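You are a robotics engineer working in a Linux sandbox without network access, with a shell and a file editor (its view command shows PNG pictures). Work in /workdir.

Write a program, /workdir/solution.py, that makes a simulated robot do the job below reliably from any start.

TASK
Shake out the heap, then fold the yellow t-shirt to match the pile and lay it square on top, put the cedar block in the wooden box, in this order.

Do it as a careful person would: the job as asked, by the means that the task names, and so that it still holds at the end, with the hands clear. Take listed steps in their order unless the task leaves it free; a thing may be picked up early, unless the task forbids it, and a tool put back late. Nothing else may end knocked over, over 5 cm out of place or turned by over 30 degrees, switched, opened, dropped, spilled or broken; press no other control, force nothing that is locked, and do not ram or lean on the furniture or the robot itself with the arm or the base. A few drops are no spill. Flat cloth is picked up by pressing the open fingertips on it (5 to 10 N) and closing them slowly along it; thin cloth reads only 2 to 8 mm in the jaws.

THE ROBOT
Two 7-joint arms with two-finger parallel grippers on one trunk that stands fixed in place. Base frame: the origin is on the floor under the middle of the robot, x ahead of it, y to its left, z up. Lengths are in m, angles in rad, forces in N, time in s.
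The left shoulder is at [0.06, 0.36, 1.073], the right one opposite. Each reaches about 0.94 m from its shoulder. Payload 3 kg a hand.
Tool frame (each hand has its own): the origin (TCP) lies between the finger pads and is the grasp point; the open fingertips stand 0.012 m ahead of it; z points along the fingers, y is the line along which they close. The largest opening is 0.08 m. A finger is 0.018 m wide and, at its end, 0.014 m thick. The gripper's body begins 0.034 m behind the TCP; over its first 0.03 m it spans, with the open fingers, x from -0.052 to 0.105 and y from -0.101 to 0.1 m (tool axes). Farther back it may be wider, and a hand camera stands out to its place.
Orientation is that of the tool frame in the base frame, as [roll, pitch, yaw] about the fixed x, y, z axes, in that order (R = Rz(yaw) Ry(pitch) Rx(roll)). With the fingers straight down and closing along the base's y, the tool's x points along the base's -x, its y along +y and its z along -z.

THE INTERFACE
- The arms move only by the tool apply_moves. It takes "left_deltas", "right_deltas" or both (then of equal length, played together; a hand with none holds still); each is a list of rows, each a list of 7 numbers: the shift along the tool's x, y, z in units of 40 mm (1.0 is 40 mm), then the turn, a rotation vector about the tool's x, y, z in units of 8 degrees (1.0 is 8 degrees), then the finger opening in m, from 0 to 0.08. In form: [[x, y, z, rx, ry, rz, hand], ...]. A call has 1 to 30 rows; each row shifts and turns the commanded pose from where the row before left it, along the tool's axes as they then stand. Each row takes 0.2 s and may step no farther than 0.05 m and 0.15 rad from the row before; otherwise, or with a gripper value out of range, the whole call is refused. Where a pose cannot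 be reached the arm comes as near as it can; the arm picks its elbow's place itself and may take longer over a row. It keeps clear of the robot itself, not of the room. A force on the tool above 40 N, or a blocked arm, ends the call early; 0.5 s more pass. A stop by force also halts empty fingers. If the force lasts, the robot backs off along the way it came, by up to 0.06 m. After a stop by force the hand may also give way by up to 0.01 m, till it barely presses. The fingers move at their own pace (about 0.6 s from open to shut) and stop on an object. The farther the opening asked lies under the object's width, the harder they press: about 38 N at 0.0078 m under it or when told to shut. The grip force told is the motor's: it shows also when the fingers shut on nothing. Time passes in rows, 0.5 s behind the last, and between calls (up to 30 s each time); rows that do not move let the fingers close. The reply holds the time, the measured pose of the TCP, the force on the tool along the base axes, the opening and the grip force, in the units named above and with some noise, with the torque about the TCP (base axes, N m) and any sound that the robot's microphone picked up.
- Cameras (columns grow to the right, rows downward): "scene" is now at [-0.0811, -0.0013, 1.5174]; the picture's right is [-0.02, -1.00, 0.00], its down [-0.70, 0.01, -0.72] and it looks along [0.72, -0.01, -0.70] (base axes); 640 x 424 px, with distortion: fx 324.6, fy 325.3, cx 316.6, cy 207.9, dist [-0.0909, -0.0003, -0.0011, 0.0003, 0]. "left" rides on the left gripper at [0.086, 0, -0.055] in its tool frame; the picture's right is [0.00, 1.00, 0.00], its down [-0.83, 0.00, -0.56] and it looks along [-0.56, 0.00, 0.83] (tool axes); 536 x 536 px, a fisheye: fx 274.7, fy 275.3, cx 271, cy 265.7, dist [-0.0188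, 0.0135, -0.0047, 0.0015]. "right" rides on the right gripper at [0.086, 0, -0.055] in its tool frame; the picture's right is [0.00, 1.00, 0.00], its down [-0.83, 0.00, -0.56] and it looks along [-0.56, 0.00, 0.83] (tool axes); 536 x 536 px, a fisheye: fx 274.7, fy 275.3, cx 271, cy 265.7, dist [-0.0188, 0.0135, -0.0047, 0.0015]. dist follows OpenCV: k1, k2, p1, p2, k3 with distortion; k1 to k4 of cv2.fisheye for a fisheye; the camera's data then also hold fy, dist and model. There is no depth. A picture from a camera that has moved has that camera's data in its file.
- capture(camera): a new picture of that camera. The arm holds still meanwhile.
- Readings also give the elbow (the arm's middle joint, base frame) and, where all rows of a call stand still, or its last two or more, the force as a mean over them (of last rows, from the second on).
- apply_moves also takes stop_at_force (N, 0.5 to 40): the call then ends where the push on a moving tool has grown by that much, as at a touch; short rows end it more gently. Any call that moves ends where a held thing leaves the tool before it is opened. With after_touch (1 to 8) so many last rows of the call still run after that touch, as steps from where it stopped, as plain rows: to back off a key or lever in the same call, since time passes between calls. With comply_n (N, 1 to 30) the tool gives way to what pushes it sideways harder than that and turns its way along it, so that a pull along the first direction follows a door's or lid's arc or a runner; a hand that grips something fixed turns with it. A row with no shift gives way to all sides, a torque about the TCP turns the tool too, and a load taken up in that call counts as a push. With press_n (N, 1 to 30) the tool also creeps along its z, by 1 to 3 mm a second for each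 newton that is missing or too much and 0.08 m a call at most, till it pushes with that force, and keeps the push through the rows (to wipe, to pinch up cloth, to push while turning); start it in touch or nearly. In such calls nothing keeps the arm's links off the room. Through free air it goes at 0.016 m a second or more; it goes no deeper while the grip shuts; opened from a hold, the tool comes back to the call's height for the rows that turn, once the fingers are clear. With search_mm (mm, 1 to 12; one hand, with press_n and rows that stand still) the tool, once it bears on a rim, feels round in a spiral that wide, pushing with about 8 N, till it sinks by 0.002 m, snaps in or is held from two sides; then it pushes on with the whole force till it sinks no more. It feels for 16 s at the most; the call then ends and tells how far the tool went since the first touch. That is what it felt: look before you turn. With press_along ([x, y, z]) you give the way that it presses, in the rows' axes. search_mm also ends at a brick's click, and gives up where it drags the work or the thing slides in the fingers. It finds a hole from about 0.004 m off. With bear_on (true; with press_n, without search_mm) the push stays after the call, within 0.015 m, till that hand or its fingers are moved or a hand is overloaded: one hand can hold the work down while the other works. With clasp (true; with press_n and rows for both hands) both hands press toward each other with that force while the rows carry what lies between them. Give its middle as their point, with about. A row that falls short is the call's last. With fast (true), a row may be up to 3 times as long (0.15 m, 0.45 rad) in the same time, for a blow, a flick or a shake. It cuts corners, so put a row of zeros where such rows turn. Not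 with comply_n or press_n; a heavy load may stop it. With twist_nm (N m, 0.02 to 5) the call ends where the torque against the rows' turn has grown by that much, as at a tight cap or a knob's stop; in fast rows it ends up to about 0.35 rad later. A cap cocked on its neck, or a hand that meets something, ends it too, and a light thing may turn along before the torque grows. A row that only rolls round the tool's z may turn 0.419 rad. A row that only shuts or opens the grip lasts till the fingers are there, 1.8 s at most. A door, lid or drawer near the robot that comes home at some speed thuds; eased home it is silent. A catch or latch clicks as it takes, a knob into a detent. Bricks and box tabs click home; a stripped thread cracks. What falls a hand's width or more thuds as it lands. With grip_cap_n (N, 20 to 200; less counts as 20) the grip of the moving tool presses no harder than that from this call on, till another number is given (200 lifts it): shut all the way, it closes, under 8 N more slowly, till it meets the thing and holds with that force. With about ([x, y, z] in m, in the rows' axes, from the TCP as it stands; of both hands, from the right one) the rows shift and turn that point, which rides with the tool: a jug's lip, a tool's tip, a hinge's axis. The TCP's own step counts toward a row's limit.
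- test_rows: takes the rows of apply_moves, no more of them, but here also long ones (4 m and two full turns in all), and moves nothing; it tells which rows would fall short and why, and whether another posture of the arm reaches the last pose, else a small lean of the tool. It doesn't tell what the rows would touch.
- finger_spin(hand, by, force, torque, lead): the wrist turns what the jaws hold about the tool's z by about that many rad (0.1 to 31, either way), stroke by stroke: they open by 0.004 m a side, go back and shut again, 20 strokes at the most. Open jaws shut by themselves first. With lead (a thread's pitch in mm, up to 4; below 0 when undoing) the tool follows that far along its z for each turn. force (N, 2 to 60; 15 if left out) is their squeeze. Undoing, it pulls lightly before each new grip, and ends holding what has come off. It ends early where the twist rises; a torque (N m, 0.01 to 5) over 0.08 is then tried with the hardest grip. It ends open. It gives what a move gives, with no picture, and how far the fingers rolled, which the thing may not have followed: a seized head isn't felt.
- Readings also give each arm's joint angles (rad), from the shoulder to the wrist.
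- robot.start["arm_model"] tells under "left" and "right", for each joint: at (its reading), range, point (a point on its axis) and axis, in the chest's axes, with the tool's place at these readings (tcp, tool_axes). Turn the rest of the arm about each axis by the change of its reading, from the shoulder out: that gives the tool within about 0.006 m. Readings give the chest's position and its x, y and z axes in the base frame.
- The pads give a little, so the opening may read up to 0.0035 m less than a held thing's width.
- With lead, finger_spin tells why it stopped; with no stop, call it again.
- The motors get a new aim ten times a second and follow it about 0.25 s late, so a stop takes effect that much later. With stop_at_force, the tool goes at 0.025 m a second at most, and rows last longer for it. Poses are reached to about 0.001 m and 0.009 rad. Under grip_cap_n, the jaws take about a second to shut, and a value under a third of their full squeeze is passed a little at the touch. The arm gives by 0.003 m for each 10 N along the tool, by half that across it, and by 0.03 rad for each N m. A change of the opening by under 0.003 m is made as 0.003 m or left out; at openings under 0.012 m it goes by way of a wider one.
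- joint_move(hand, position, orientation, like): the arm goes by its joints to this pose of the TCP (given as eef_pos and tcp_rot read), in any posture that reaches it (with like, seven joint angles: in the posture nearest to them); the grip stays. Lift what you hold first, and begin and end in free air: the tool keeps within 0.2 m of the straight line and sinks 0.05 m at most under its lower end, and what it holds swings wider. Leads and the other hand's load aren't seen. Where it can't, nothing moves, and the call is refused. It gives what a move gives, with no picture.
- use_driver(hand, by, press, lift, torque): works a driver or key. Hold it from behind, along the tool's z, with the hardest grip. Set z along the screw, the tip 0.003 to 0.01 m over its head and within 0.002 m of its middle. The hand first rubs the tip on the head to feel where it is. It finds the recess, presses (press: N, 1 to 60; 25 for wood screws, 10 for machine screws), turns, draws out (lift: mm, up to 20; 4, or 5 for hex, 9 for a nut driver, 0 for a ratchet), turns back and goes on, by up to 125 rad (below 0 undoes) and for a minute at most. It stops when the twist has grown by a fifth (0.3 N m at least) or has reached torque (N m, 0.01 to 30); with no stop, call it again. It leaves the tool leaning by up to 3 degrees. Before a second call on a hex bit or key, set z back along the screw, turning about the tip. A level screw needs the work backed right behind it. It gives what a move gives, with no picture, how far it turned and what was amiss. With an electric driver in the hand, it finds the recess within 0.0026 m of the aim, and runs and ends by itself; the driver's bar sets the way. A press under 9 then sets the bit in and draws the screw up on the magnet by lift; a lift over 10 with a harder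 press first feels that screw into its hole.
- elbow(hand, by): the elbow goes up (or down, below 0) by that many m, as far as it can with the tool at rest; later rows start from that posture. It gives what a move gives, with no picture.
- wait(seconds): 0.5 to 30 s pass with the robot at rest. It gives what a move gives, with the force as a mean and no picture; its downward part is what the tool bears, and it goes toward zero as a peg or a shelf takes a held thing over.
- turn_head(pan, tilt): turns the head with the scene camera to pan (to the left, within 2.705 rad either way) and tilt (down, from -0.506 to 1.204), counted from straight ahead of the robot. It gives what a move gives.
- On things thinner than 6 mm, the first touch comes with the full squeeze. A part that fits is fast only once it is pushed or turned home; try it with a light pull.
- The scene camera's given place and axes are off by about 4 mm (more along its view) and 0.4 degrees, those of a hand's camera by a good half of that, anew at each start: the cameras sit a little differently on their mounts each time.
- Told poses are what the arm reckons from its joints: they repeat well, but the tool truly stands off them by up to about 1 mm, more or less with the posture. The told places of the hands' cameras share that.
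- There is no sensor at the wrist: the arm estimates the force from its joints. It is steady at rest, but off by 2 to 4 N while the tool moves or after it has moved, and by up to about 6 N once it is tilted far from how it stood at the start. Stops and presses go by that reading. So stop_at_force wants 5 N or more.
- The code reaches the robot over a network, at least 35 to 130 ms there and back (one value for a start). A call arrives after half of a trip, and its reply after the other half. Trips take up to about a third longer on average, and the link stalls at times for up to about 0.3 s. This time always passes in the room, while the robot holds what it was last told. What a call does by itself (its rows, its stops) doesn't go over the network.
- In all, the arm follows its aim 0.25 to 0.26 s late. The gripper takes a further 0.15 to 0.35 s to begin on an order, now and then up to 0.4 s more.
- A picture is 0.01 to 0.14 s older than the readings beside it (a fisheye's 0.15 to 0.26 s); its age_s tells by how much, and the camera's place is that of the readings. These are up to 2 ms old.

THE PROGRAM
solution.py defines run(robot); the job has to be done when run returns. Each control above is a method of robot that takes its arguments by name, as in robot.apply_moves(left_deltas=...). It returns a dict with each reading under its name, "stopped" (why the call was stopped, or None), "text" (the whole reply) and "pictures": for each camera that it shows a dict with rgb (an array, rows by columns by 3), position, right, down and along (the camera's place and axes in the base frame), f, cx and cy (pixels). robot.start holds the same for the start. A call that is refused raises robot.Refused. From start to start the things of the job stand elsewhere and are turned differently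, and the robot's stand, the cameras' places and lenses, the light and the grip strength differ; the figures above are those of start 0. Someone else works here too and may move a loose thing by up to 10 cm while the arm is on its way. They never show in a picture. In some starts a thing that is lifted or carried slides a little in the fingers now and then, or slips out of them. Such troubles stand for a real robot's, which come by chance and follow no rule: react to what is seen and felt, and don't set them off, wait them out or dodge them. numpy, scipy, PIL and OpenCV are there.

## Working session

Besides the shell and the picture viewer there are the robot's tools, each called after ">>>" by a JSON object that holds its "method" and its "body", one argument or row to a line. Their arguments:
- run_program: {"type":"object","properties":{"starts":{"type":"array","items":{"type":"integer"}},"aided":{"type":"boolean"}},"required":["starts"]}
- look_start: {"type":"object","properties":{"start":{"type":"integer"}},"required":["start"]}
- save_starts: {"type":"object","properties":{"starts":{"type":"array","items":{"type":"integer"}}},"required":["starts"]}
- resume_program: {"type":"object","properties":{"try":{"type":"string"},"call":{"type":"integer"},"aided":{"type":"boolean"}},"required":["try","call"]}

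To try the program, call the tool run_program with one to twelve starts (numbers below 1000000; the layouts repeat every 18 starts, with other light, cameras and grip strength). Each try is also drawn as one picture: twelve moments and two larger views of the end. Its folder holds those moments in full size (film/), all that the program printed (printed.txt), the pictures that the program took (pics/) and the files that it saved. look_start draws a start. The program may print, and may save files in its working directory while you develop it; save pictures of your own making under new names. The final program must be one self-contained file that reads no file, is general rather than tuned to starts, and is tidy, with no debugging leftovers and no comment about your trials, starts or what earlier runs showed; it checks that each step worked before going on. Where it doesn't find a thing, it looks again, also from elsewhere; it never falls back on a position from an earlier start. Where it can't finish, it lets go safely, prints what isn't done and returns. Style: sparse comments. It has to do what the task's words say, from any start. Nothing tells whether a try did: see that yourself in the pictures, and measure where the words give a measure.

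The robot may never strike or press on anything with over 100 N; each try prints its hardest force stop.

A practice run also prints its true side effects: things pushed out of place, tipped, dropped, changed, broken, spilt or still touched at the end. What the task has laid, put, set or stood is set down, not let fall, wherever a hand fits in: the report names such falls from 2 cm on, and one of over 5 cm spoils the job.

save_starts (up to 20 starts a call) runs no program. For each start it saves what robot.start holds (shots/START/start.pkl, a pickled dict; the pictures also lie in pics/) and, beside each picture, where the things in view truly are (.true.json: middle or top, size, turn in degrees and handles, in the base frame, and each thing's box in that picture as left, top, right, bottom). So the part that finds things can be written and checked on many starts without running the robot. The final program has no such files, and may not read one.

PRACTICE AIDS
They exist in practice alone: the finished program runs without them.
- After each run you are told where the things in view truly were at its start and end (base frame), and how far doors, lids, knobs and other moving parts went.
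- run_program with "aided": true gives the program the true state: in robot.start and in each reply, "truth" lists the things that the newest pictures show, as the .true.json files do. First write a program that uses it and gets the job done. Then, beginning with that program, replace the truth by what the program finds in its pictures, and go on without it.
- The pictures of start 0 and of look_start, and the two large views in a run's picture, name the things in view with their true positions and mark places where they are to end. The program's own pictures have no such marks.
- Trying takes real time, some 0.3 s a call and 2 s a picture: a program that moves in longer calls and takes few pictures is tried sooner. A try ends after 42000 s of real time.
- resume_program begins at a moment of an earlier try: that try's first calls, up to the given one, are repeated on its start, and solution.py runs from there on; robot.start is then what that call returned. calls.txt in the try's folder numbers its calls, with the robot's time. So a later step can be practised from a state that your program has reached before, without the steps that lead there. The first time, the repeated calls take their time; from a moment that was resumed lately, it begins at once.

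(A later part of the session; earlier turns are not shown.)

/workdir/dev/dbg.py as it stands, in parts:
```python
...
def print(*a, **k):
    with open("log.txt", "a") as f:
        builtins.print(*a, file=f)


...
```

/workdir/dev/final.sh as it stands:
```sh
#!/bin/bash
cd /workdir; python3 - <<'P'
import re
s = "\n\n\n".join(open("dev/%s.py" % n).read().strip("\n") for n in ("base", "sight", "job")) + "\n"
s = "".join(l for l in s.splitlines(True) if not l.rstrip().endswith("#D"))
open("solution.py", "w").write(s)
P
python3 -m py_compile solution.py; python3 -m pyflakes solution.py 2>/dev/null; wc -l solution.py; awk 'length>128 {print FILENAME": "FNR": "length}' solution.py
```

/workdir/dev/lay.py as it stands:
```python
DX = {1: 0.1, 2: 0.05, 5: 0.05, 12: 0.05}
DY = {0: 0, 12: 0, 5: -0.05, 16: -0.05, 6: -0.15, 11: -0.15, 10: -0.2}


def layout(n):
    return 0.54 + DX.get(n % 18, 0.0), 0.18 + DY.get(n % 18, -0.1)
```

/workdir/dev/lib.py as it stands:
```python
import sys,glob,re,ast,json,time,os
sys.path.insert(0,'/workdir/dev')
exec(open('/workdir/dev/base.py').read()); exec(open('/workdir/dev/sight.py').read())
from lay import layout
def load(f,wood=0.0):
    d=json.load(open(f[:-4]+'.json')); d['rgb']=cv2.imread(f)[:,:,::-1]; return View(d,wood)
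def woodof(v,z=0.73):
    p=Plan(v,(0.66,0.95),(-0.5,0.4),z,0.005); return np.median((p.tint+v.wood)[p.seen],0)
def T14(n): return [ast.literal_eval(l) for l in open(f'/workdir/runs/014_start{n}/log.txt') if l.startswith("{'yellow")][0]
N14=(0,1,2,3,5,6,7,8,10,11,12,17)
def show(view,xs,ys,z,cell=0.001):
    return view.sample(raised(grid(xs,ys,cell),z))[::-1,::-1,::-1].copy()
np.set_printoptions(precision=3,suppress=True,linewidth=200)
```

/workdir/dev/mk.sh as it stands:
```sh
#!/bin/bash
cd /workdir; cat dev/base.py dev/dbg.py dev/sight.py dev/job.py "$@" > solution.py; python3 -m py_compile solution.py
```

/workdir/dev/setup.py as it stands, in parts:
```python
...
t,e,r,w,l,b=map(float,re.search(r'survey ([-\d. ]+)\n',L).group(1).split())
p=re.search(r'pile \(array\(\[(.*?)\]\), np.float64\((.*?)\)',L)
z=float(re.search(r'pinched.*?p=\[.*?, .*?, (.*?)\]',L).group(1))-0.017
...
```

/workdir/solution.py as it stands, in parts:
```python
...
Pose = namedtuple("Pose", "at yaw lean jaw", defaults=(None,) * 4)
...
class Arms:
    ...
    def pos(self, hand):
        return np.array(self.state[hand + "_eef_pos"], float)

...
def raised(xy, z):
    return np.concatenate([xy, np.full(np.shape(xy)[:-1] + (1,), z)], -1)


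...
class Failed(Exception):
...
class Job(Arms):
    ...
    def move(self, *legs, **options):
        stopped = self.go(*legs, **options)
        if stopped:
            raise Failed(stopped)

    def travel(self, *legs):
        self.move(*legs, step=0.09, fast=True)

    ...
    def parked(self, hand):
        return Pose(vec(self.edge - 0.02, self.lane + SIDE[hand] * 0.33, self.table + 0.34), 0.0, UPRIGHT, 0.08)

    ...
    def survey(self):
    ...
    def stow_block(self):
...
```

View /workdir/pics/a.png

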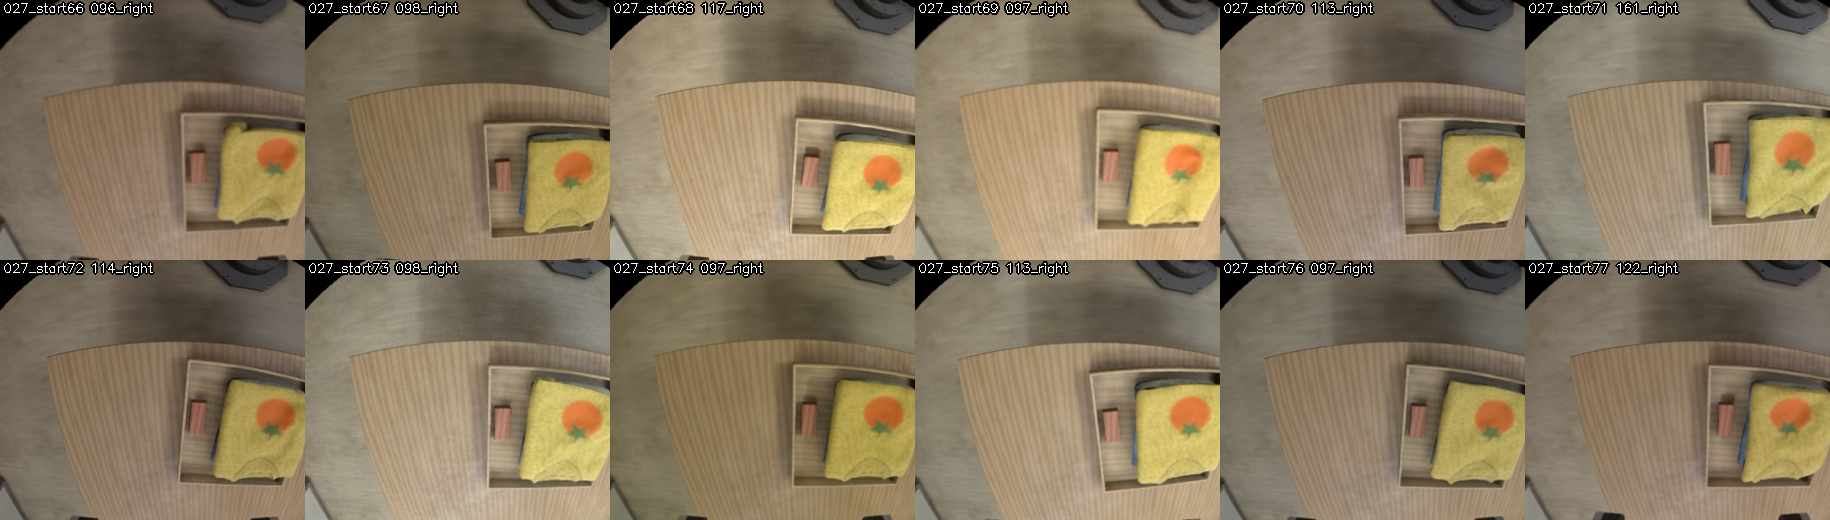

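View /workdir/runs/027_start73/film.png

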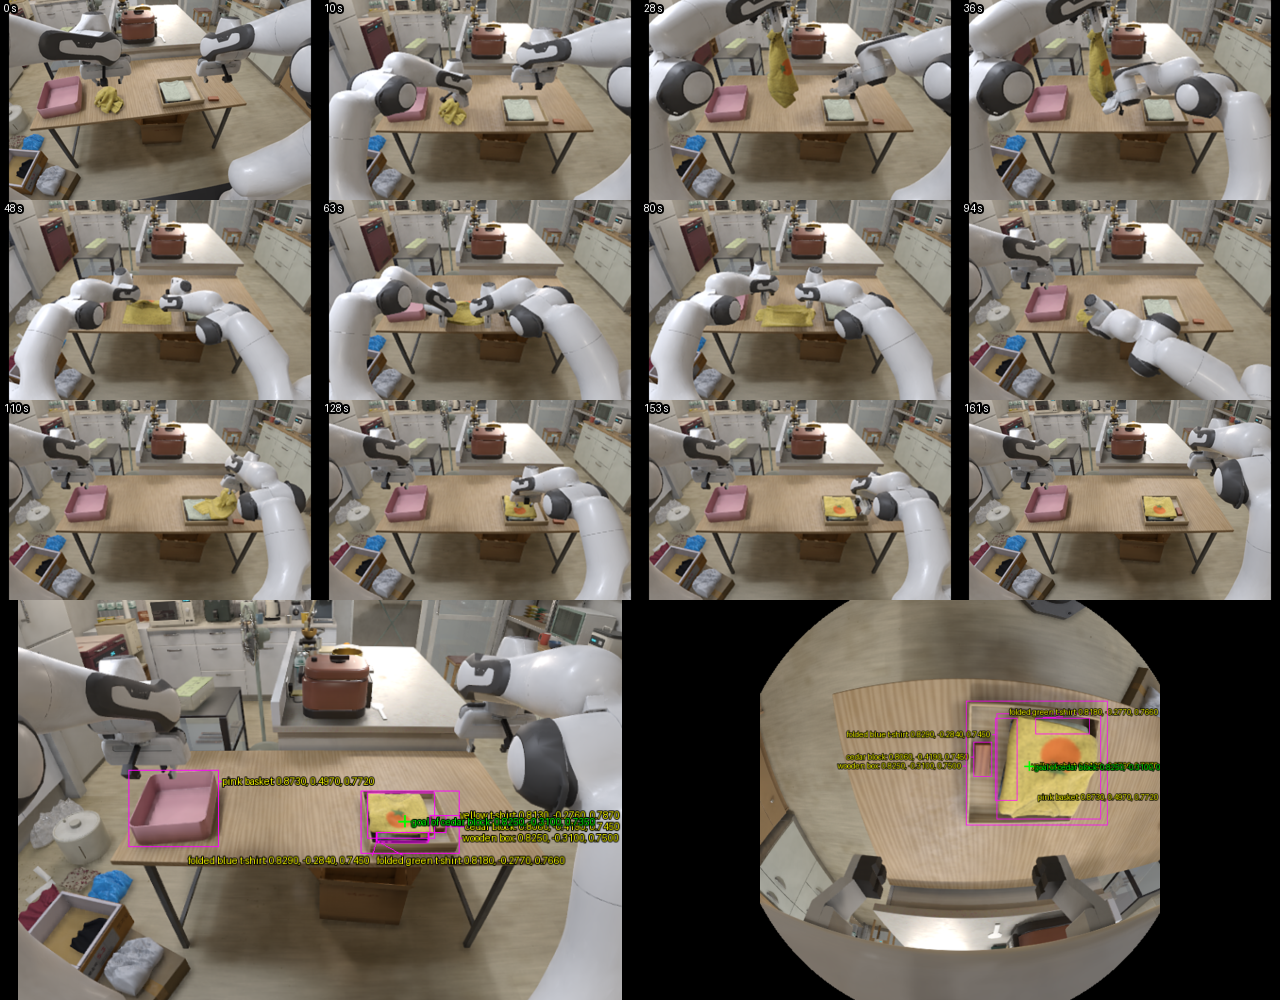

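```bash
cd /workdir; cat > dev/f2.py <<'E'


import re
START = int(re.search(r"start(\d+)", os.getcwd()).group(1))
SHARE = {0: 0.0, 1: 0.45, 2: 0.55, 3: 0.62, 4: 0.7, 5: 0.77, 6: 0.84, 7: 0.92, 8: 1.0, 9: 0.66}[START]
plain = Job.set_block_down


def slipping(self, point, yaw, lean, lift):
    if lift < 0.03 or hasattr(self, "slipped"):
        return plain(self, point, yaw, lean, lift)
    self.slipped = True
    a, h = self.aim["right"], self.pos("right")[2] + lift
    here = self.pos("right")[:2]
    self.move({"right": Pose(raised(here, h))}, {"right": Pose(raised(here + SHARE * (point - here), h), a.yaw + SHARE * (yaw - a.yaw), a.lean + SHARE * (lean - a.lean))}, step=0.035)
    self.move({"right": Pose(jaw=0.08), "rows": 4}, {"right": Pose(jaw=0.0), "rows": 4})
    raise Failed("FAULT slip")


Job.set_block_down = slipping


def run(robot):
    job = Job(robot)
    job.survey()
    job.travel({"left": job.parked("left")})
    try:
        job.stow_block()
    except Failed as error:
        builtins.print("Stopped", error)
E
dev/mk.sh dev/f2.py
```

```text
(no output)
```

>>> {"method": "run_program", "body": {
  "starts": [0,1,2,3,4,5,6,7,8,9],
  "aided": true
}}

```text
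start 0: the program ran to its end; ended at 46 s after 32 calls; force stops 0; side effects: none; picture: runs/028_start0/film.png
truly, at the start (base frame, m): yellow t-shirt middle [0.699, 0.277, 0.762], its own corners (two of the hem, then the upper outer ends) [[0.695, 0.356, 0.731], [0.704, 0.284, 0.731], [0.601, 0.228, 0.731], [0.776, 0.332, 0.731]], the middle of its top edge [0.677, 0.193, 0.735], 20% lying open; cedar block middle [0.63, -0.443, 0.74], turned -76.0 degrees; wooden box top [0.72, -0.215, 0.735], turned -94.0 degrees; folded green t-shirt middle [0.716, -0.181, 0.766], turned -92.0 degrees; wooden box middle [0.72, -0.215, 0.75], turned -94.0 degrees; folded blue t-shirt middle [0.726, -0.192, 0.745], turned -95.0 degrees; pink basket middle [0.763, 0.581, 0.772], turned 14.0 degrees
truly, at the end (base frame, m): yellow t-shirt middle [0.699, 0.277, 0.762], its own corners (two of the hem, then the upper outer ends) [[0.695, 0.356, 0.731], [0.704, 0.284, 0.731], [0.601, 0.228, 0.731], [0.776, 0.332, 0.731]], the middle of its top edge [0.677, 0.193, 0.735], 20% lying open; cedar block middle [0.694, -0.322, 0.745], turned -4.0 degrees; wooden box top [0.72, -0.215, 0.735], turned -94.0 degrees; folded green t-shirt middle [0.716, -0.181, 0.766], turned -92.0 degrees; wooden box middle [0.72, -0.215, 0.75], turned -94.0 degrees; folded blue t-shirt middle [0.726, -0.192, 0.745], turned -95.0 degrees; pink basket middle [0.763, 0.581, 0.772], turned 14.0 degrees

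start 1: the program ran to its end; ended at 90 s after 63 calls; force stops 0; side effects: none; picture: runs/028_start1/film.png
truly, at the start (base frame, m): yellow t-shirt middle [0.799, 0.177, 0.762], its own corners (two of the hem, then the upper outer ends) [[0.795, 0.256, 0.731], [0.804, 0.184, 0.731], [0.701, 0.128, 0.731], [0.876, 0.232, 0.731]], the middle of its top edge [0.777, 0.093, 0.735], 20% lying open; cedar block middle [0.712, -0.528, 0.74], turned -97.0 degrees; wooden box top [0.825, -0.31, 0.735], turned -90.0 degrees; folded green t-shirt middle [0.818, -0.277, 0.766], turned -89.0 degrees; folded blue t-shirt middle [0.829, -0.284, 0.745], turned -91.0 degrees; wooden box middle [0.825, -0.31, 0.75], turned -90.0 degrees
truly, at the end (base frame, m): yellow t-shirt middle [0.799, 0.177, 0.762], its own corners (two of the hem, then the upper outer ends) [[0.795, 0.256, 0.731], [0.804, 0.184, 0.731], [0.701, 0.128, 0.731], [0.876, 0.232, 0.731]], the middle of its top edge [0.777, 0.093, 0.735], 20% lying open; cedar block middle [0.807, -0.423, 0.751], turned 1.0 degrees; wooden box top [0.827, -0.304, 0.735], turned -91.0 degrees; folded green t-shirt middle [0.821, -0.271, 0.766], turned -89.0 degrees; wooden box middle [0.827, -0.304, 0.75], turned -91.0 degrees; folded blue t-shirt middle [0.831, -0.279, 0.745], turned -92.0 degrees; pink basket middle [0.873, 0.497, 0.772], turned 8.0 degrees

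start 2: the program ran to its end; ended at 41 s after 32 calls; force stops 0; side effects: none; picture: runs/028_start2/film.png
truly, at the start (base frame, m): yellow t-shirt middle [0.731, 0.183, 0.762], its own corners (two of the hem, then the upper outer ends) [[0.735, 0.104, 0.731], [0.726, 0.176, 0.731], [0.829, 0.232, 0.731], [0.654, 0.128, 0.731]], the middle of its top edge [0.753, 0.267, 0.735], 21% lying open; cedar block middle [0.67, -0.542, 0.74], turned -70.0 degrees; wooden box top [0.775, -0.31, 0.735], turned -90.0 degrees; folded green t-shirt middle [0.768, -0.277, 0.766], turned -89.0 degrees; folded blue t-shirt middle [0.779, -0.284, 0.745], turned -91.0 degrees; wooden box middle [0.775, -0.31, 0.75], turned -90.0 degrees
truly, at the end (base frame, m): yellow t-shirt middle [0.731, 0.183, 0.762], its own corners (two of the hem, then the upper outer ends) [[0.735, 0.104, 0.731], [0.726, 0.176, 0.731], [0.829, 0.232, 0.731], [0.654, 0.128, 0.731]], the middle of its top edge [0.753, 0.267, 0.735], 21% lying open; cedar block middle [0.756, -0.415, 0.745], turned 0.0 degrees; wooden box top [0.775, -0.31, 0.735], turned -90.0 degrees; folded green t-shirt middle [0.768, -0.277, 0.766], turned -89.0 degrees; pink basket middle [0.788, 0.464, 0.772], turned -1.0 degrees; wooden box middle [0.775, -0.31, 0.75], turned -90.0 degrees; folded blue t-shirt middle [0.779, -0.284, 0.745], turned -91.0 degrees

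start 3: the program ran to its end; ended at 76 s after 55 calls; force stops 0; side effects: none; picture: runs/028_start3/film.png
truly, at the start (base frame, m): yellow t-shirt middle [0.699, 0.177, 0.762], its own corners (two of the hem, then the upper outer ends) [[0.695, 0.256, 0.731], [0.704, 0.184, 0.731], [0.601, 0.128, 0.731], [0.776, 0.232, 0.731]], the middle of its top edge [0.677, 0.093, 0.735], 20% lying open; cedar block middle [0.59, -0.517, 0.74], turned -92.0 degrees; wooden box top [0.719, -0.307, 0.735], turned -84.0 degrees; folded green t-shirt middle [0.709, -0.274, 0.766], turned -82.0 degrees; wooden box middle [0.719, -0.307, 0.75], turned -84.0 degrees; folded blue t-shirt middle [0.722, -0.276, 0.745], turned -85.0 degrees
truly, at the end (base frame, m): yellow t-shirt middle [0.699, 0.177, 0.762], its own corners (two of the hem, then the upper outer ends) [[0.695, 0.256, 0.731], [0.704, 0.184, 0.731], [0.601, 0.128, 0.731], [0.776, 0.232, 0.731]], the middle of its top edge [0.677, 0.093, 0.735], 20% lying open; cedar block middle [0.712, -0.414, 0.751], turned 6.0 degrees; wooden box top [0.719, -0.306, 0.735], turned -84.0 degrees; folded green t-shirt middle [0.709, -0.274, 0.766], turned -82.0 degrees; wooden box middle [0.719, -0.306, 0.75], turned -84.0 degrees; folded blue t-shirt middle [0.722, -0.276, 0.745], turned -85.0 degrees; pink basket middle [0.776, 0.505, 0.772], turned -2.0 degrees

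start 4: the program ran to its end; ended at 102 s after 76 calls; force stops 4, the hardest at 65 N; side effects: kb box was pushed out of place; picture: runs/028_start4/film.png
truly, at the start (base frame, m): yellow t-shirt middle [0.681, 0.183, 0.762], its own corners (two of the hem, then the upper outer ends) [[0.685, 0.104, 0.731], [0.676, 0.176, 0.731], [0.779, 0.232, 0.731], [0.604, 0.128, 0.731]], the middle of its top edge [0.703, 0.267, 0.735], 21% lying open; cedar block middle [0.608, -0.529, 0.74], turned -85.0 degrees; wooden box top [0.728, -0.31, 0.735], turned -93.0 degrees; folded green t-shirt middle [0.723, -0.276, 0.766], turned -92.0 degrees; wooden box middle [0.728, -0.31, 0.75], turned -93.0 degrees; folded blue t-shirt middle [0.733, -0.287, 0.745], turned -95.0 degrees
truly, at the end (base frame, m): yellow t-shirt middle [0.681, 0.183, 0.762], its own corners (two of the hem, then the upper outer ends) [[0.685, 0.104, 0.731], [0.676, 0.176, 0.731], [0.779, 0.232, 0.731], [0.604, 0.128, 0.731]], the middle of its top edge [0.703, 0.267, 0.735], 21% lying open; cedar block middle [0.666, -0.546, 0.746], turned 90.0 degrees; wooden box top [0.58, -0.375, 0.735], turned 18.0 degrees; folded green t-shirt middle [0.551, -0.389, 0.766], turned 16.0 degrees; wooden box middle [0.58, -0.375, 0.75], turned 18.0 degrees; folded blue t-shirt middle [0.539, -0.379, 0.745], turned 15.0 degrees; pink basket middle [0.719, 0.481, 0.772], turned -2.0 degrees
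Stopped the cedar block is not in the box

start 5: the program ran to its end; ended at 141 s after 97 calls; force stops 0; side effects: kb box was pushed out of place; picture: runs/028_start5/film.png
truly, at the start (base frame, m): yellow t-shirt middle [0.731, 0.233, 0.762], its own corners (two of the hem, then the upper outer ends) [[0.735, 0.154, 0.731], [0.726, 0.226, 0.731], [0.829, 0.282, 0.731], [0.654, 0.178, 0.731]], the middle of its top edge [0.753, 0.317, 0.735], 21% lying open; cedar block middle [0.676, -0.468, 0.74], turned -72.0 degrees; wooden box top [0.775, -0.259, 0.735], turned -90.0 degrees; folded green t-shirt middle [0.768, -0.225, 0.766], turned -89.0 degrees; wooden box middle [0.775, -0.259, 0.75], turned -90.0 degrees; folded blue t-shirt middle [0.779, -0.233, 0.745], turned -92.0 degrees
truly, at the end (base frame, m): yellow t-shirt middle [0.731, 0.233, 0.762], its own corners (two of the hem, then the upper outer ends) [[0.735, 0.154, 0.731], [0.726, 0.226, 0.731], [0.829, 0.282, 0.731], [0.654, 0.178, 0.731]], the middle of its top edge [0.753, 0.317, 0.735], 21% lying open; cedar block middle [0.721, -0.492, 0.746], turned -90.0 degrees; wooden box top [0.873, -0.513, 0.735], turned -180.0 degrees; wooden box middle [0.873, -0.513, 0.75], turned -180.0 degrees; folded green t-shirt middle [0.906, -0.515, 0.766], turned 178.0 degrees; folded blue t-shirt middle [0.896, -0.525, 0.745], turned 176.0 degrees; pink basket middle [0.796, 0.532, 0.772], turned -1.0 degrees
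Stopped the cedar block is not in the box

start 6: the program ran to its end; ended at 27 s after 20 calls; force stops 0; side effects: cedar block was let fall 4 cm into its place; picture: runs/028_start6/film.png
truly, at the start (base frame, m): yellow t-shirt middle [0.681, 0.133, 0.762], its own corners (two of the hem, then the upper outer ends) [[0.685, 0.054, 0.731], [0.676, 0.126, 0.731], [0.779, 0.182, 0.731], [0.604, 0.078, 0.731]], the middle of its top edge [0.703, 0.217, 0.735], 21% lying open; cedar block middle [0.611, -0.578, 0.74], turned -91.0 degrees; wooden box top [0.708, -0.361, 0.735], turned -94.0 degrees; folded green t-shirt middle [0.704, -0.328, 0.766], turned -92.0 degrees
truly, at the end (base frame, m): yellow t-shirt middle [0.681, 0.133, 0.762], its own corners (two of the hem, then the upper outer ends) [[0.685, 0.054, 0.731], [0.676, 0.126, 0.731], [0.779, 0.182, 0.731], [0.604, 0.078, 0.731]], the middle of its top edge [0.703, 0.217, 0.735], 21% lying open; cedar block middle [0.674, -0.468, 0.751], turned -17.0 degrees; wooden box top [0.708, -0.361, 0.735], turned -94.0 degrees; folded green t-shirt middle [0.704, -0.328, 0.766], turned -92.0 degrees; wooden box middle [0.708, -0.361, 0.75], turned -94.0 degrees; pink basket middle [0.743, 0.43, 0.772], turned 0.0 degrees; folded blue t-shirt middle [0.714, -0.339, 0.745], turned -95.0 degrees

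start 7: the program ran to its end; ended at 82 s after 56 calls; force stops 0; side effects: none; picture: runs/028_start7/film.png
truly, at the start (base frame, m): yellow t-shirt middle [0.681, 0.183, 0.762], its own corners (two of the hem, then the upper outer ends) [[0.685, 0.104, 0.731], [0.676, 0.176, 0.731], [0.779, 0.232, 0.731], [0.604, 0.128, 0.731]], the middle of its top edge [0.703, 0.267, 0.735], 21% lying open; cedar block middle [0.623, -0.519, 0.74], turned -79.0 degrees; wooden box top [0.741, -0.306, 0.735], turned -85.0 degrees; folded green t-shirt middle [0.732, -0.273, 0.766], turned -84.0 degrees; folded blue t-shirt middle [0.745, -0.276, 0.745], turned -86.0 degrees; pink basket middle [0.728, 0.477, 0.772], turned 7.0 degrees; wooden box middle [0.741, -0.306, 0.75], turned -85.0 degrees
truly, at the end (base frame, m): yellow t-shirt middle [0.681, 0.183, 0.762], its own corners (two of the hem, then the upper outer ends) [[0.685, 0.104, 0.731], [0.676, 0.176, 0.731], [0.779, 0.232, 0.731], [0.604, 0.128, 0.731]], the middle of its top edge [0.703, 0.267, 0.735], 21% lying open; cedar block middle [0.728, -0.415, 0.745], turned 5.0 degrees; wooden box top [0.741, -0.306, 0.735], turned -85.0 degrees; pink basket middle [0.728, 0.477, 0.772], turned 7.0 degrees; folded green t-shirt middle [0.732, -0.273, 0.766], turned -84.0 degrees; wooden box middle [0.741, -0.306, 0.75], turned -85.0 degrees; folded blue t-shirt middle [0.745, -0.276, 0.745], turned -86.0 degrees

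start 8: the program ran to its end; ended at 28 s after 20 calls; force stops 0; side effects: none; picture: runs/028_start8/film.png
truly, at the start (base frame, m): yellow t-shirt middle [0.699, 0.177, 0.762], its own corners (two of the hem, then the upper outer ends) [[0.695, 0.256, 0.731], [0.704, 0.184, 0.731], [0.601, 0.128, 0.731], [0.776, 0.232, 0.731]], the middle of its top edge [0.677, 0.093, 0.735], 20% lying open; cedar block middle [0.596, -0.544, 0.74], turned -96.0 degrees; wooden box top [0.722, -0.309, 0.735], turned -87.0 degrees; folded green t-shirt middle [0.713, -0.276, 0.766], turned -86.0 degrees; folded blue t-shirt middle [0.727, -0.281, 0.745], turned -88.0 degrees; wooden box middle [0.722, -0.309, 0.75], turned -87.0 degrees; pink basket middle [0.761, 0.472, 0.772], turned 13.0 degrees
truly, at the end (base frame, m): yellow t-shirt middle [0.699, 0.177, 0.762], its own corners (two of the hem, then the upper outer ends) [[0.695, 0.256, 0.731], [0.704, 0.184, 0.731], [0.601, 0.128, 0.731], [0.776, 0.232, 0.731]], the middle of its top edge [0.677, 0.093, 0.735], 20% lying open; cedar block middle [0.705, -0.413, 0.745], turned 3.0 degrees; wooden box top [0.722, -0.309, 0.735], turned -87.0 degrees; folded green t-shirt middle [0.713, -0.276, 0.766], turned -86.0 degrees; wooden box middle [0.722, -0.309, 0.75], turned -87.0 degrees; folded blue t-shirt middle [0.727, -0.281, 0.745], turned -88.0 degrees; pink basket middle [0.761, 0.472, 0.772], turned 13.0 degrees

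start 9: the program ran to its end; ended at 44 s after 32 calls; force stops 0; side effects: none; picture: runs/028_start9/film.png
truly, at the start (base frame, m): yellow t-shirt middle [0.699, 0.177, 0.762], its own corners (two of the hem, then the upper outer ends) [[0.695, 0.256, 0.731], [0.704, 0.184, 0.731], [0.601, 0.128, 0.731], [0.776, 0.232, 0.731]], the middle of its top edge [0.677, 0.093, 0.735], 20% lying open; cedar block middle [0.591, -0.546, 0.74], turned -73.0 degrees; wooden box top [0.768, -0.312, 0.735], turned -92.0 degrees; folded green t-shirt middle [0.763, -0.278, 0.766], turned -91.0 degrees; pink basket middle [0.754, 0.484, 0.772], turned -9.0 degrees; folded blue t-shirt middle [0.773, -0.288, 0.745], turned -94.0 degrees; wooden box middle [0.768, -0.312, 0.75], turned -92.0 degrees
truly, at the end (base frame, m): yellow t-shirt middle [0.699, 0.177, 0.762], its own corners (two of the hem, then the upper outer ends) [[0.695, 0.256, 0.731], [0.704, 0.184, 0.731], [0.601, 0.128, 0.731], [0.776, 0.232, 0.731]], the middle of its top edge [0.677, 0.093, 0.735], 20% lying open; cedar block middle [0.742, -0.421, 0.751], turned -2.0 degrees; wooden box top [0.768, -0.312, 0.735], turned -92.0 degrees; folded green t-shirt middle [0.763, -0.278, 0.766], turned -91.0 degrees; pink basket middle [0.754, 0.484, 0.772], turned -9.0 degrees; wooden box middle [0.768, -0.312, 0.75], turned -92.0 degrees; folded blue t-shirt middle [0.773, -0.288, 0.745], turned -94.0 degrees
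```

```bash
cd /workdir; for n in 4 5 1 3 7; do echo == $n; grep -v "^  #" runs/028_start$n/log.txt | sed 's/array//g; s/np.float64//g; s/l p=.*r p=/r p=/; s/real=[0-9]*//' | cut -c1-150 | head -24; done; cat > /tmp/v.py <<'E'
exec(open('/workdir/dev/lib.py').read())
rows=[]
for n in (4,5,1,3,7):
    fs=sorted(glob.glob(f'/workdir/runs/028_start{n}/v_*find_block_right.png'))[2:9]
    b={4:(0.68,-0.47),5:(0.72,-0.42),1:(0.77,-0.47),3:(0.68,-0.46),7:(0.7,-0.46)}[n]
    ims=[show(load(f),(b[0]-.13,b[0]+.13-1e-6),(b[1]-.13,b[1]+.13-1e-6),0.75,0.0012)[:216,:216] for f in fs]
    rows.append(np.hstack(ims+[0*ims[0]]*(7-len(ims))))
cv2.imwrite('/workdir/pics/a.png',np.vstack(rows))
E
python3 /tmp/v.py
```

```text
== 4
pile (([ 0.716, -0.281]), (-2.5), ([0.21 , 0.181]))
survey 0.725 0.541 0.047 -0.172 0.068 0.345
block (([ 0.606, -0.531]), (4.5), ([0.034, 0.07 ]))
block (([ 0.607, -0.534]), (4.5), ([0.032, 0.069]))
finger on block  t=14.8 r p=[0.606, -0.535, 0.764] w=0.0800 F=[0.7, 0.5, -0.1] e=1.29 stop= stopped in row 3 (right hand): the force on the tool chang
block grip  t=20.5 r p=[0.607, -0.529, 0.744] w=0.0699 F=[1.5, -0.2, -1.2] e=1.27 stop= None
Moving the block: FAULT slip
block (([ 0.646, -0.476]), (-19.5), ([0.077, 0.023]))
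block (([ 0.65 , -0.465]), (-14.0), ([0.075, 0.041]))
block grip  t=42.2 r p=[0.651, -0.465, 0.748] w=0.0256 F=[-0.2, 1.0, -1.0] e=1.26 stop= None
Moving the block: the block was missed
block (([ 0.64, -0.47]), (-13.5), ([0.082, 0.022]))
block (([ 0.647, -0.466]), (-14.5), ([0.078, 0.024]))
block grip  t=60.4 r p=[0.647, -0.466, 0.748] w=0.0256 F=[1.3, 0.0, 0.0] e=1.26 stop= None
block down  t=66.0 r p=[0.663, -0.543, 0.748] w=0.0255 F=[1.3, 0.8, -1.4] e=1.24 stop= stopped in row 7 (right hand): the force on the tool changed by
block (([ 0.665, -0.551]), (2.5), ([0.029, 0.075]))
block (([ 0.668, -0.55 ]), (7.0), ([0.03 , 0.074]))
Moving the block: stopped in row 2 (right hand): the force on the tool passed its limit at 54 N (the readings are from after the stop); the commanded 
block (([ 0.663, -0.551]), (2.5), ([0.029, 0.075]))
block (([ 0.667, -0.55 ]), (14.5), ([0.038, 0.073]))
Moving the block: stopped in row 2 (right hand): the force on the tool passed its limit at 40 N (the readings are from after the stop); the commanded 
block (([ 0.664, -0.551]), (0.0), ([0.029, 0.074]))
block (([ 0.667, -0.55 ]), (4.0), ([0.026, 0.075]))
Moving the block: stopped in row 2 (right hand): the force on the tool passed its limit at 65 N (the readings are from after the stop); the commanded 
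== 5
pile (([ 0.76 , -0.229]), (0.0), ([0.21 , 0.184]))
survey 0.725 0.59 0.047 -0.125 0.12 0.409
block (([ 0.672, -0.471]), (18.5), ([0.034, 0.073]))
block (([ 0.674, -0.472]), (18.5), ([0.033, 0.071]))
block grip  t=16.9 r p=[0.674, -0.472, 0.745] w=0.0319 F=[-2.0, 0.3, 0.8] e=1.24 stop= None
block down  t=20.5 r p=[0.724, -0.494, 0.745] w=0.0319 F=[-1.4, -1.7, -0.2] e=1.21 stop= stopped in row 7 (right hand): the force on the tool changed 
block (([ 0.719, -0.495]), (-2.5), ([0.037, 0.071]))
block (([ 0.722, -0.492]), (0.0), ([0.031, 0.072]))
finger on block  t=32.0 r p=[0.722, -0.493, 0.764] w=0.0796 F=[-1.2, -2.1, 0.7] e=1.24 stop= stopped in row 3 (right hand): the force on the tool chan
block grip  t=37.4 r p=[0.723, -0.488, 0.744] w=0.0000 F=[-1.2, -1.5, 0.3] e=1.23 stop= None
Moving the block: the block was missed
block (([ 0.69 , -0.447]), (0.0), ([0.035, 0.072]))
block (([ 0.693, -0.446]), (0.0), ([0.033, 0.072]))
block grip  t=50.9 r p=[0.694, -0.446, 0.744] w=0.0319 F=[-1.5, 0.7, -0.3] e=1.23 stop= None
block down  t=54.4 r p=[0.724, -0.494, 0.744] w=0.0319 F=[-1.3, 1.2, 0.1] e=1.21 stop= stopped in row 8 (right hand): the force on the tool changed by
block (([ 0.718, -0.495]), (0.0), ([0.035, 0.072]))
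block (([ 0.721, -0.494]), (0.0), ([0.033, 0.072]))
block grip  t=69.7 r p=[0.72, -0.495, 0.744] w=0.0699 F=[-1.3, -0.8, -1.0] e=1.22 stop= None
Moving the block: FAULT slip
block down  t=76.8 r p=[0.747, -0.399, 0.794] w=0.0691 F=[-0.7, -2.5, -1.7] e=1.22 stop= stopped in row 3 (right hand): the force on the tool changed 
block (([ 0.76 , -0.399]), (-19.5), ([0.081, 0.038]))
block (([ 0.747, -0.396]), (-20.5), ([0.091, 0.042]))
finger on block  t=87.7 r p=[0.748, -0.396, 0.756] w=0.0800 F=[-0.9, -0.1, 0.4] e=1.18 stop= stopped in row 6 (right hand): the force on the tool chan
block grip  t=97.3 r p=[0.746, -0.402, 0.748] w=0.0254 F=[-1.7, -2.4, 1.0] e=1.18 stop= None
== 1
pile (([ 0.808, -0.282]), (1.0), ([0.211, 0.181]))
survey 0.729 0.64 0.047 -0.175 0.067 0.346
block (([ 0.709, -0.531]), (-8.0), ([0.035, 0.069]))
block (([ 0.712, -0.531]), (-7.5), ([0.032, 0.07 ]))
block grip  t=19.2 r p=[0.71, -0.53, 0.748] w=0.0691 F=[0.3, 0.6, 1.3] e=1.23 stop= None
Moving the block: FAULT slip
block (([ 0.731, -0.501]), (-34.5), ([0.074, 0.024]))
block (([ 0.735, -0.497]), (-34.5), ([0.075, 0.026]))
finger on block  t=34.6 r p=[0.737, -0.497, 0.78] w=0.0800 F=[-0.3, 2.7, 0.9] e=1.21 stop= stopped in row 2 (right hand): the force on the tool change
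finger on block  t=38.8 r p=[0.732, -0.502, 0.754] w=0.0800 F=[0.5, -0.7, -0.5] e=1.20 stop= stopped in row 8 (right hand): the force on the tool chan
finger on block  t=42.1 r p=[0.739, -0.493, 0.763] w=0.0800 F=[-0.6, -0.4, -0.1] e=1.20 stop= stopped in row 5 (right hand): the force on the tool cha
Moving the block: the block was missed
block (([ 0.731, -0.5  ]), (-34.5), ([0.074, 0.024]))
block (([ 0.736, -0.496]), (-34.5), ([0.074, 0.026]))
finger on block  t=55.0 r p=[0.735, -0.496, 0.756] w=0.0800 F=[0.3, -0.6, 1.5] e=1.19 stop= stopped in row 8 (right hand): the force on the tool chang
block grip  t=60.2 r p=[0.732, -0.501, 0.748] w=0.0198 F=[0.1, 0.3, 0.2] e=1.19 stop= None
block down  t=65.2 r p=[0.779, -0.546, 0.748] w=0.0198 F=[1.3, 0.0, 1.5] e=1.15 stop= stopped in row 8 (right hand): the force on the tool changed by 
block (([ 0.776, -0.549]), (2.0), ([0.029, 0.072]))
block (([ 0.78 , -0.547]), (0.0), ([0.023, 0.074]))
block grip  t=78.5 r p=[0.78, -0.547, 0.747] w=0.0701 F=[-0.3, 0.6, 0.2] e=1.17 stop= None
block down  t=84.4 r p=[0.807, -0.422, 0.752] w=0.0701 F=[0.2, 1.1, 0.2] e=1.13 stop= stopped in row 6 (right hand): the force on the tool changed by 
block (([ 0.806, -0.427]), (2.0), ([0.076, 0.02 ]))
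== 3
pile (([ 0.701, -0.276]), (7.5), ([0.208, 0.178]))
survey 0.728 0.539 0.049 -0.16 0.084 0.37
block (([ 0.588, -0.518]), (0.0), ([0.033, 0.072]))
block (([ 0.589, -0.518]), (0.0), ([0.031, 0.07 ]))
block grip  t=18.3 r p=[0.589, -0.518, 0.747] w=0.0314 F=[0.1, 0.5, -1.5] e=1.28 stop= None
block down  t=22.4 r p=[0.697, -0.542, 0.747] w=0.0314 F=[-1.0, -0.2, 2.0] e=1.22 stop= stopped in row 9 (right hand): the force on the tool changed b
block (([ 0.691, -0.541]), (-2.5), ([0.037, 0.07 ]))
block (([ 0.697, -0.541]), (0.0), ([0.031, 0.07 ]))
block grip  t=35.1 r p=[0.697, -0.542, 0.746] w=0.0000 F=[-1.1, 0.9, -0.5] e=1.23 stop= None
Moving the block: the block was missed
block (([ 0.64, -0.56]), (-7.0), ([0.036, 0.071]))
block (([ 0.643, -0.561]), (-8.5), ([0.032, 0.069]))
block grip  t=48.2 r p=[0.644, -0.562, 0.746] w=0.0693 F=[-0.5, -1.5, -1.6] e=1.26 stop= None
Moving the block: FAULT slip
block (([ 0.663, -0.49 ]), (0.0), ([0.076, 0.023]))
block (([ 0.662, -0.491]), (0.0), ([0.074, 0.023]))
block grip  t=66.9 r p=[0.662, -0.492, 0.747] w=0.0699 F=[-1.5, -0.8, 0.1] e=1.23 stop= None
block down  t=70.7 r p=[0.712, -0.417, 0.752] w=0.0699 F=[-0.3, -0.1, 0.2] e=1.21 stop= stopped in row 6 (right hand): the force on the tool changed b
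block (([ 0.713, -0.414]), (7.0), ([0.079, 0.021]))
== 7
pile (([ 0.724, -0.274]), (6.5), ([0.209, 0.178]))
survey 0.732 0.542 0.047 -0.164 0.068 0.324
block (([ 0.621, -0.518]), (11.5), ([0.033, 0.071]))
block (([ 0.623, -0.519]), (10.0), ([0.032, 0.069]))
block grip  t=15.7 r p=[0.623, -0.519, 0.751] w=0.0313 F=[-1.5, 0.7, -1.4] e=1.27 stop= None
block down  t=19.6 r p=[0.708, -0.538, 0.751] w=0.0313 F=[-0.5, 0.1, -1.0] e=1.22 stop= stopped in row 8 (right hand): the force on the tool changed b
block (([ 0.702, -0.536]), (0.0), ([0.035, 0.069]))
block (([ 0.708, -0.537]), (0.0), ([0.031, 0.068]))
block grip  t=34.5 r p=[0.707, -0.538, 0.752] w=0.0692 F=[-0.7, 0.4, -1.3] e=1.23 stop= None
Moving the block: stopped in row 4 (right hand): the held thing left the tool; the commanded pose is now the measured one
block down  t=39.5 r p=[0.71, -0.521, 0.764] w=0.0000 F=[0.0, 1.2, -0.4] e=1.24 stop= stopped in row 15 (right hand): the force on the tool changed by
block (([ 0.687, -0.496]), (13.0), ([0.035, 0.069]))
block (([ 0.692, -0.496]), (16.0), ([0.034, 0.069]))
block grip  t=52.8 r p=[0.692, -0.496, 0.751] w=0.0313 F=[1.3, 1.4, -1.1] e=1.23 stop= None
block down  t=56.5 r p=[0.708, -0.539, 0.75] w=0.0313 F=[0.3, 1.0, -1.0] e=1.21 stop= stopped in row 8 (right hand): the force on the tool changed by 
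block (([ 0.702, -0.538]), (0.0), ([0.035, 0.07 ]))
block (([ 0.708, -0.539]), (0.0), ([0.031, 0.068]))
block grip  t=71.1 r p=[0.707, -0.539, 0.75] w=0.0695 F=[0.6, 0.2, 0.0] e=1.23 stop= None
block down  t=77.3 r p=[0.728, -0.415, 0.755] w=0.0695 F=[-0.3, 1.2, -1.5] e=1.19 stop= stopped in row 7 (right hand): the force on the tool changed b
block (([ 0.724, -0.416]), (5.5), ([0.072, 0.031]))
```

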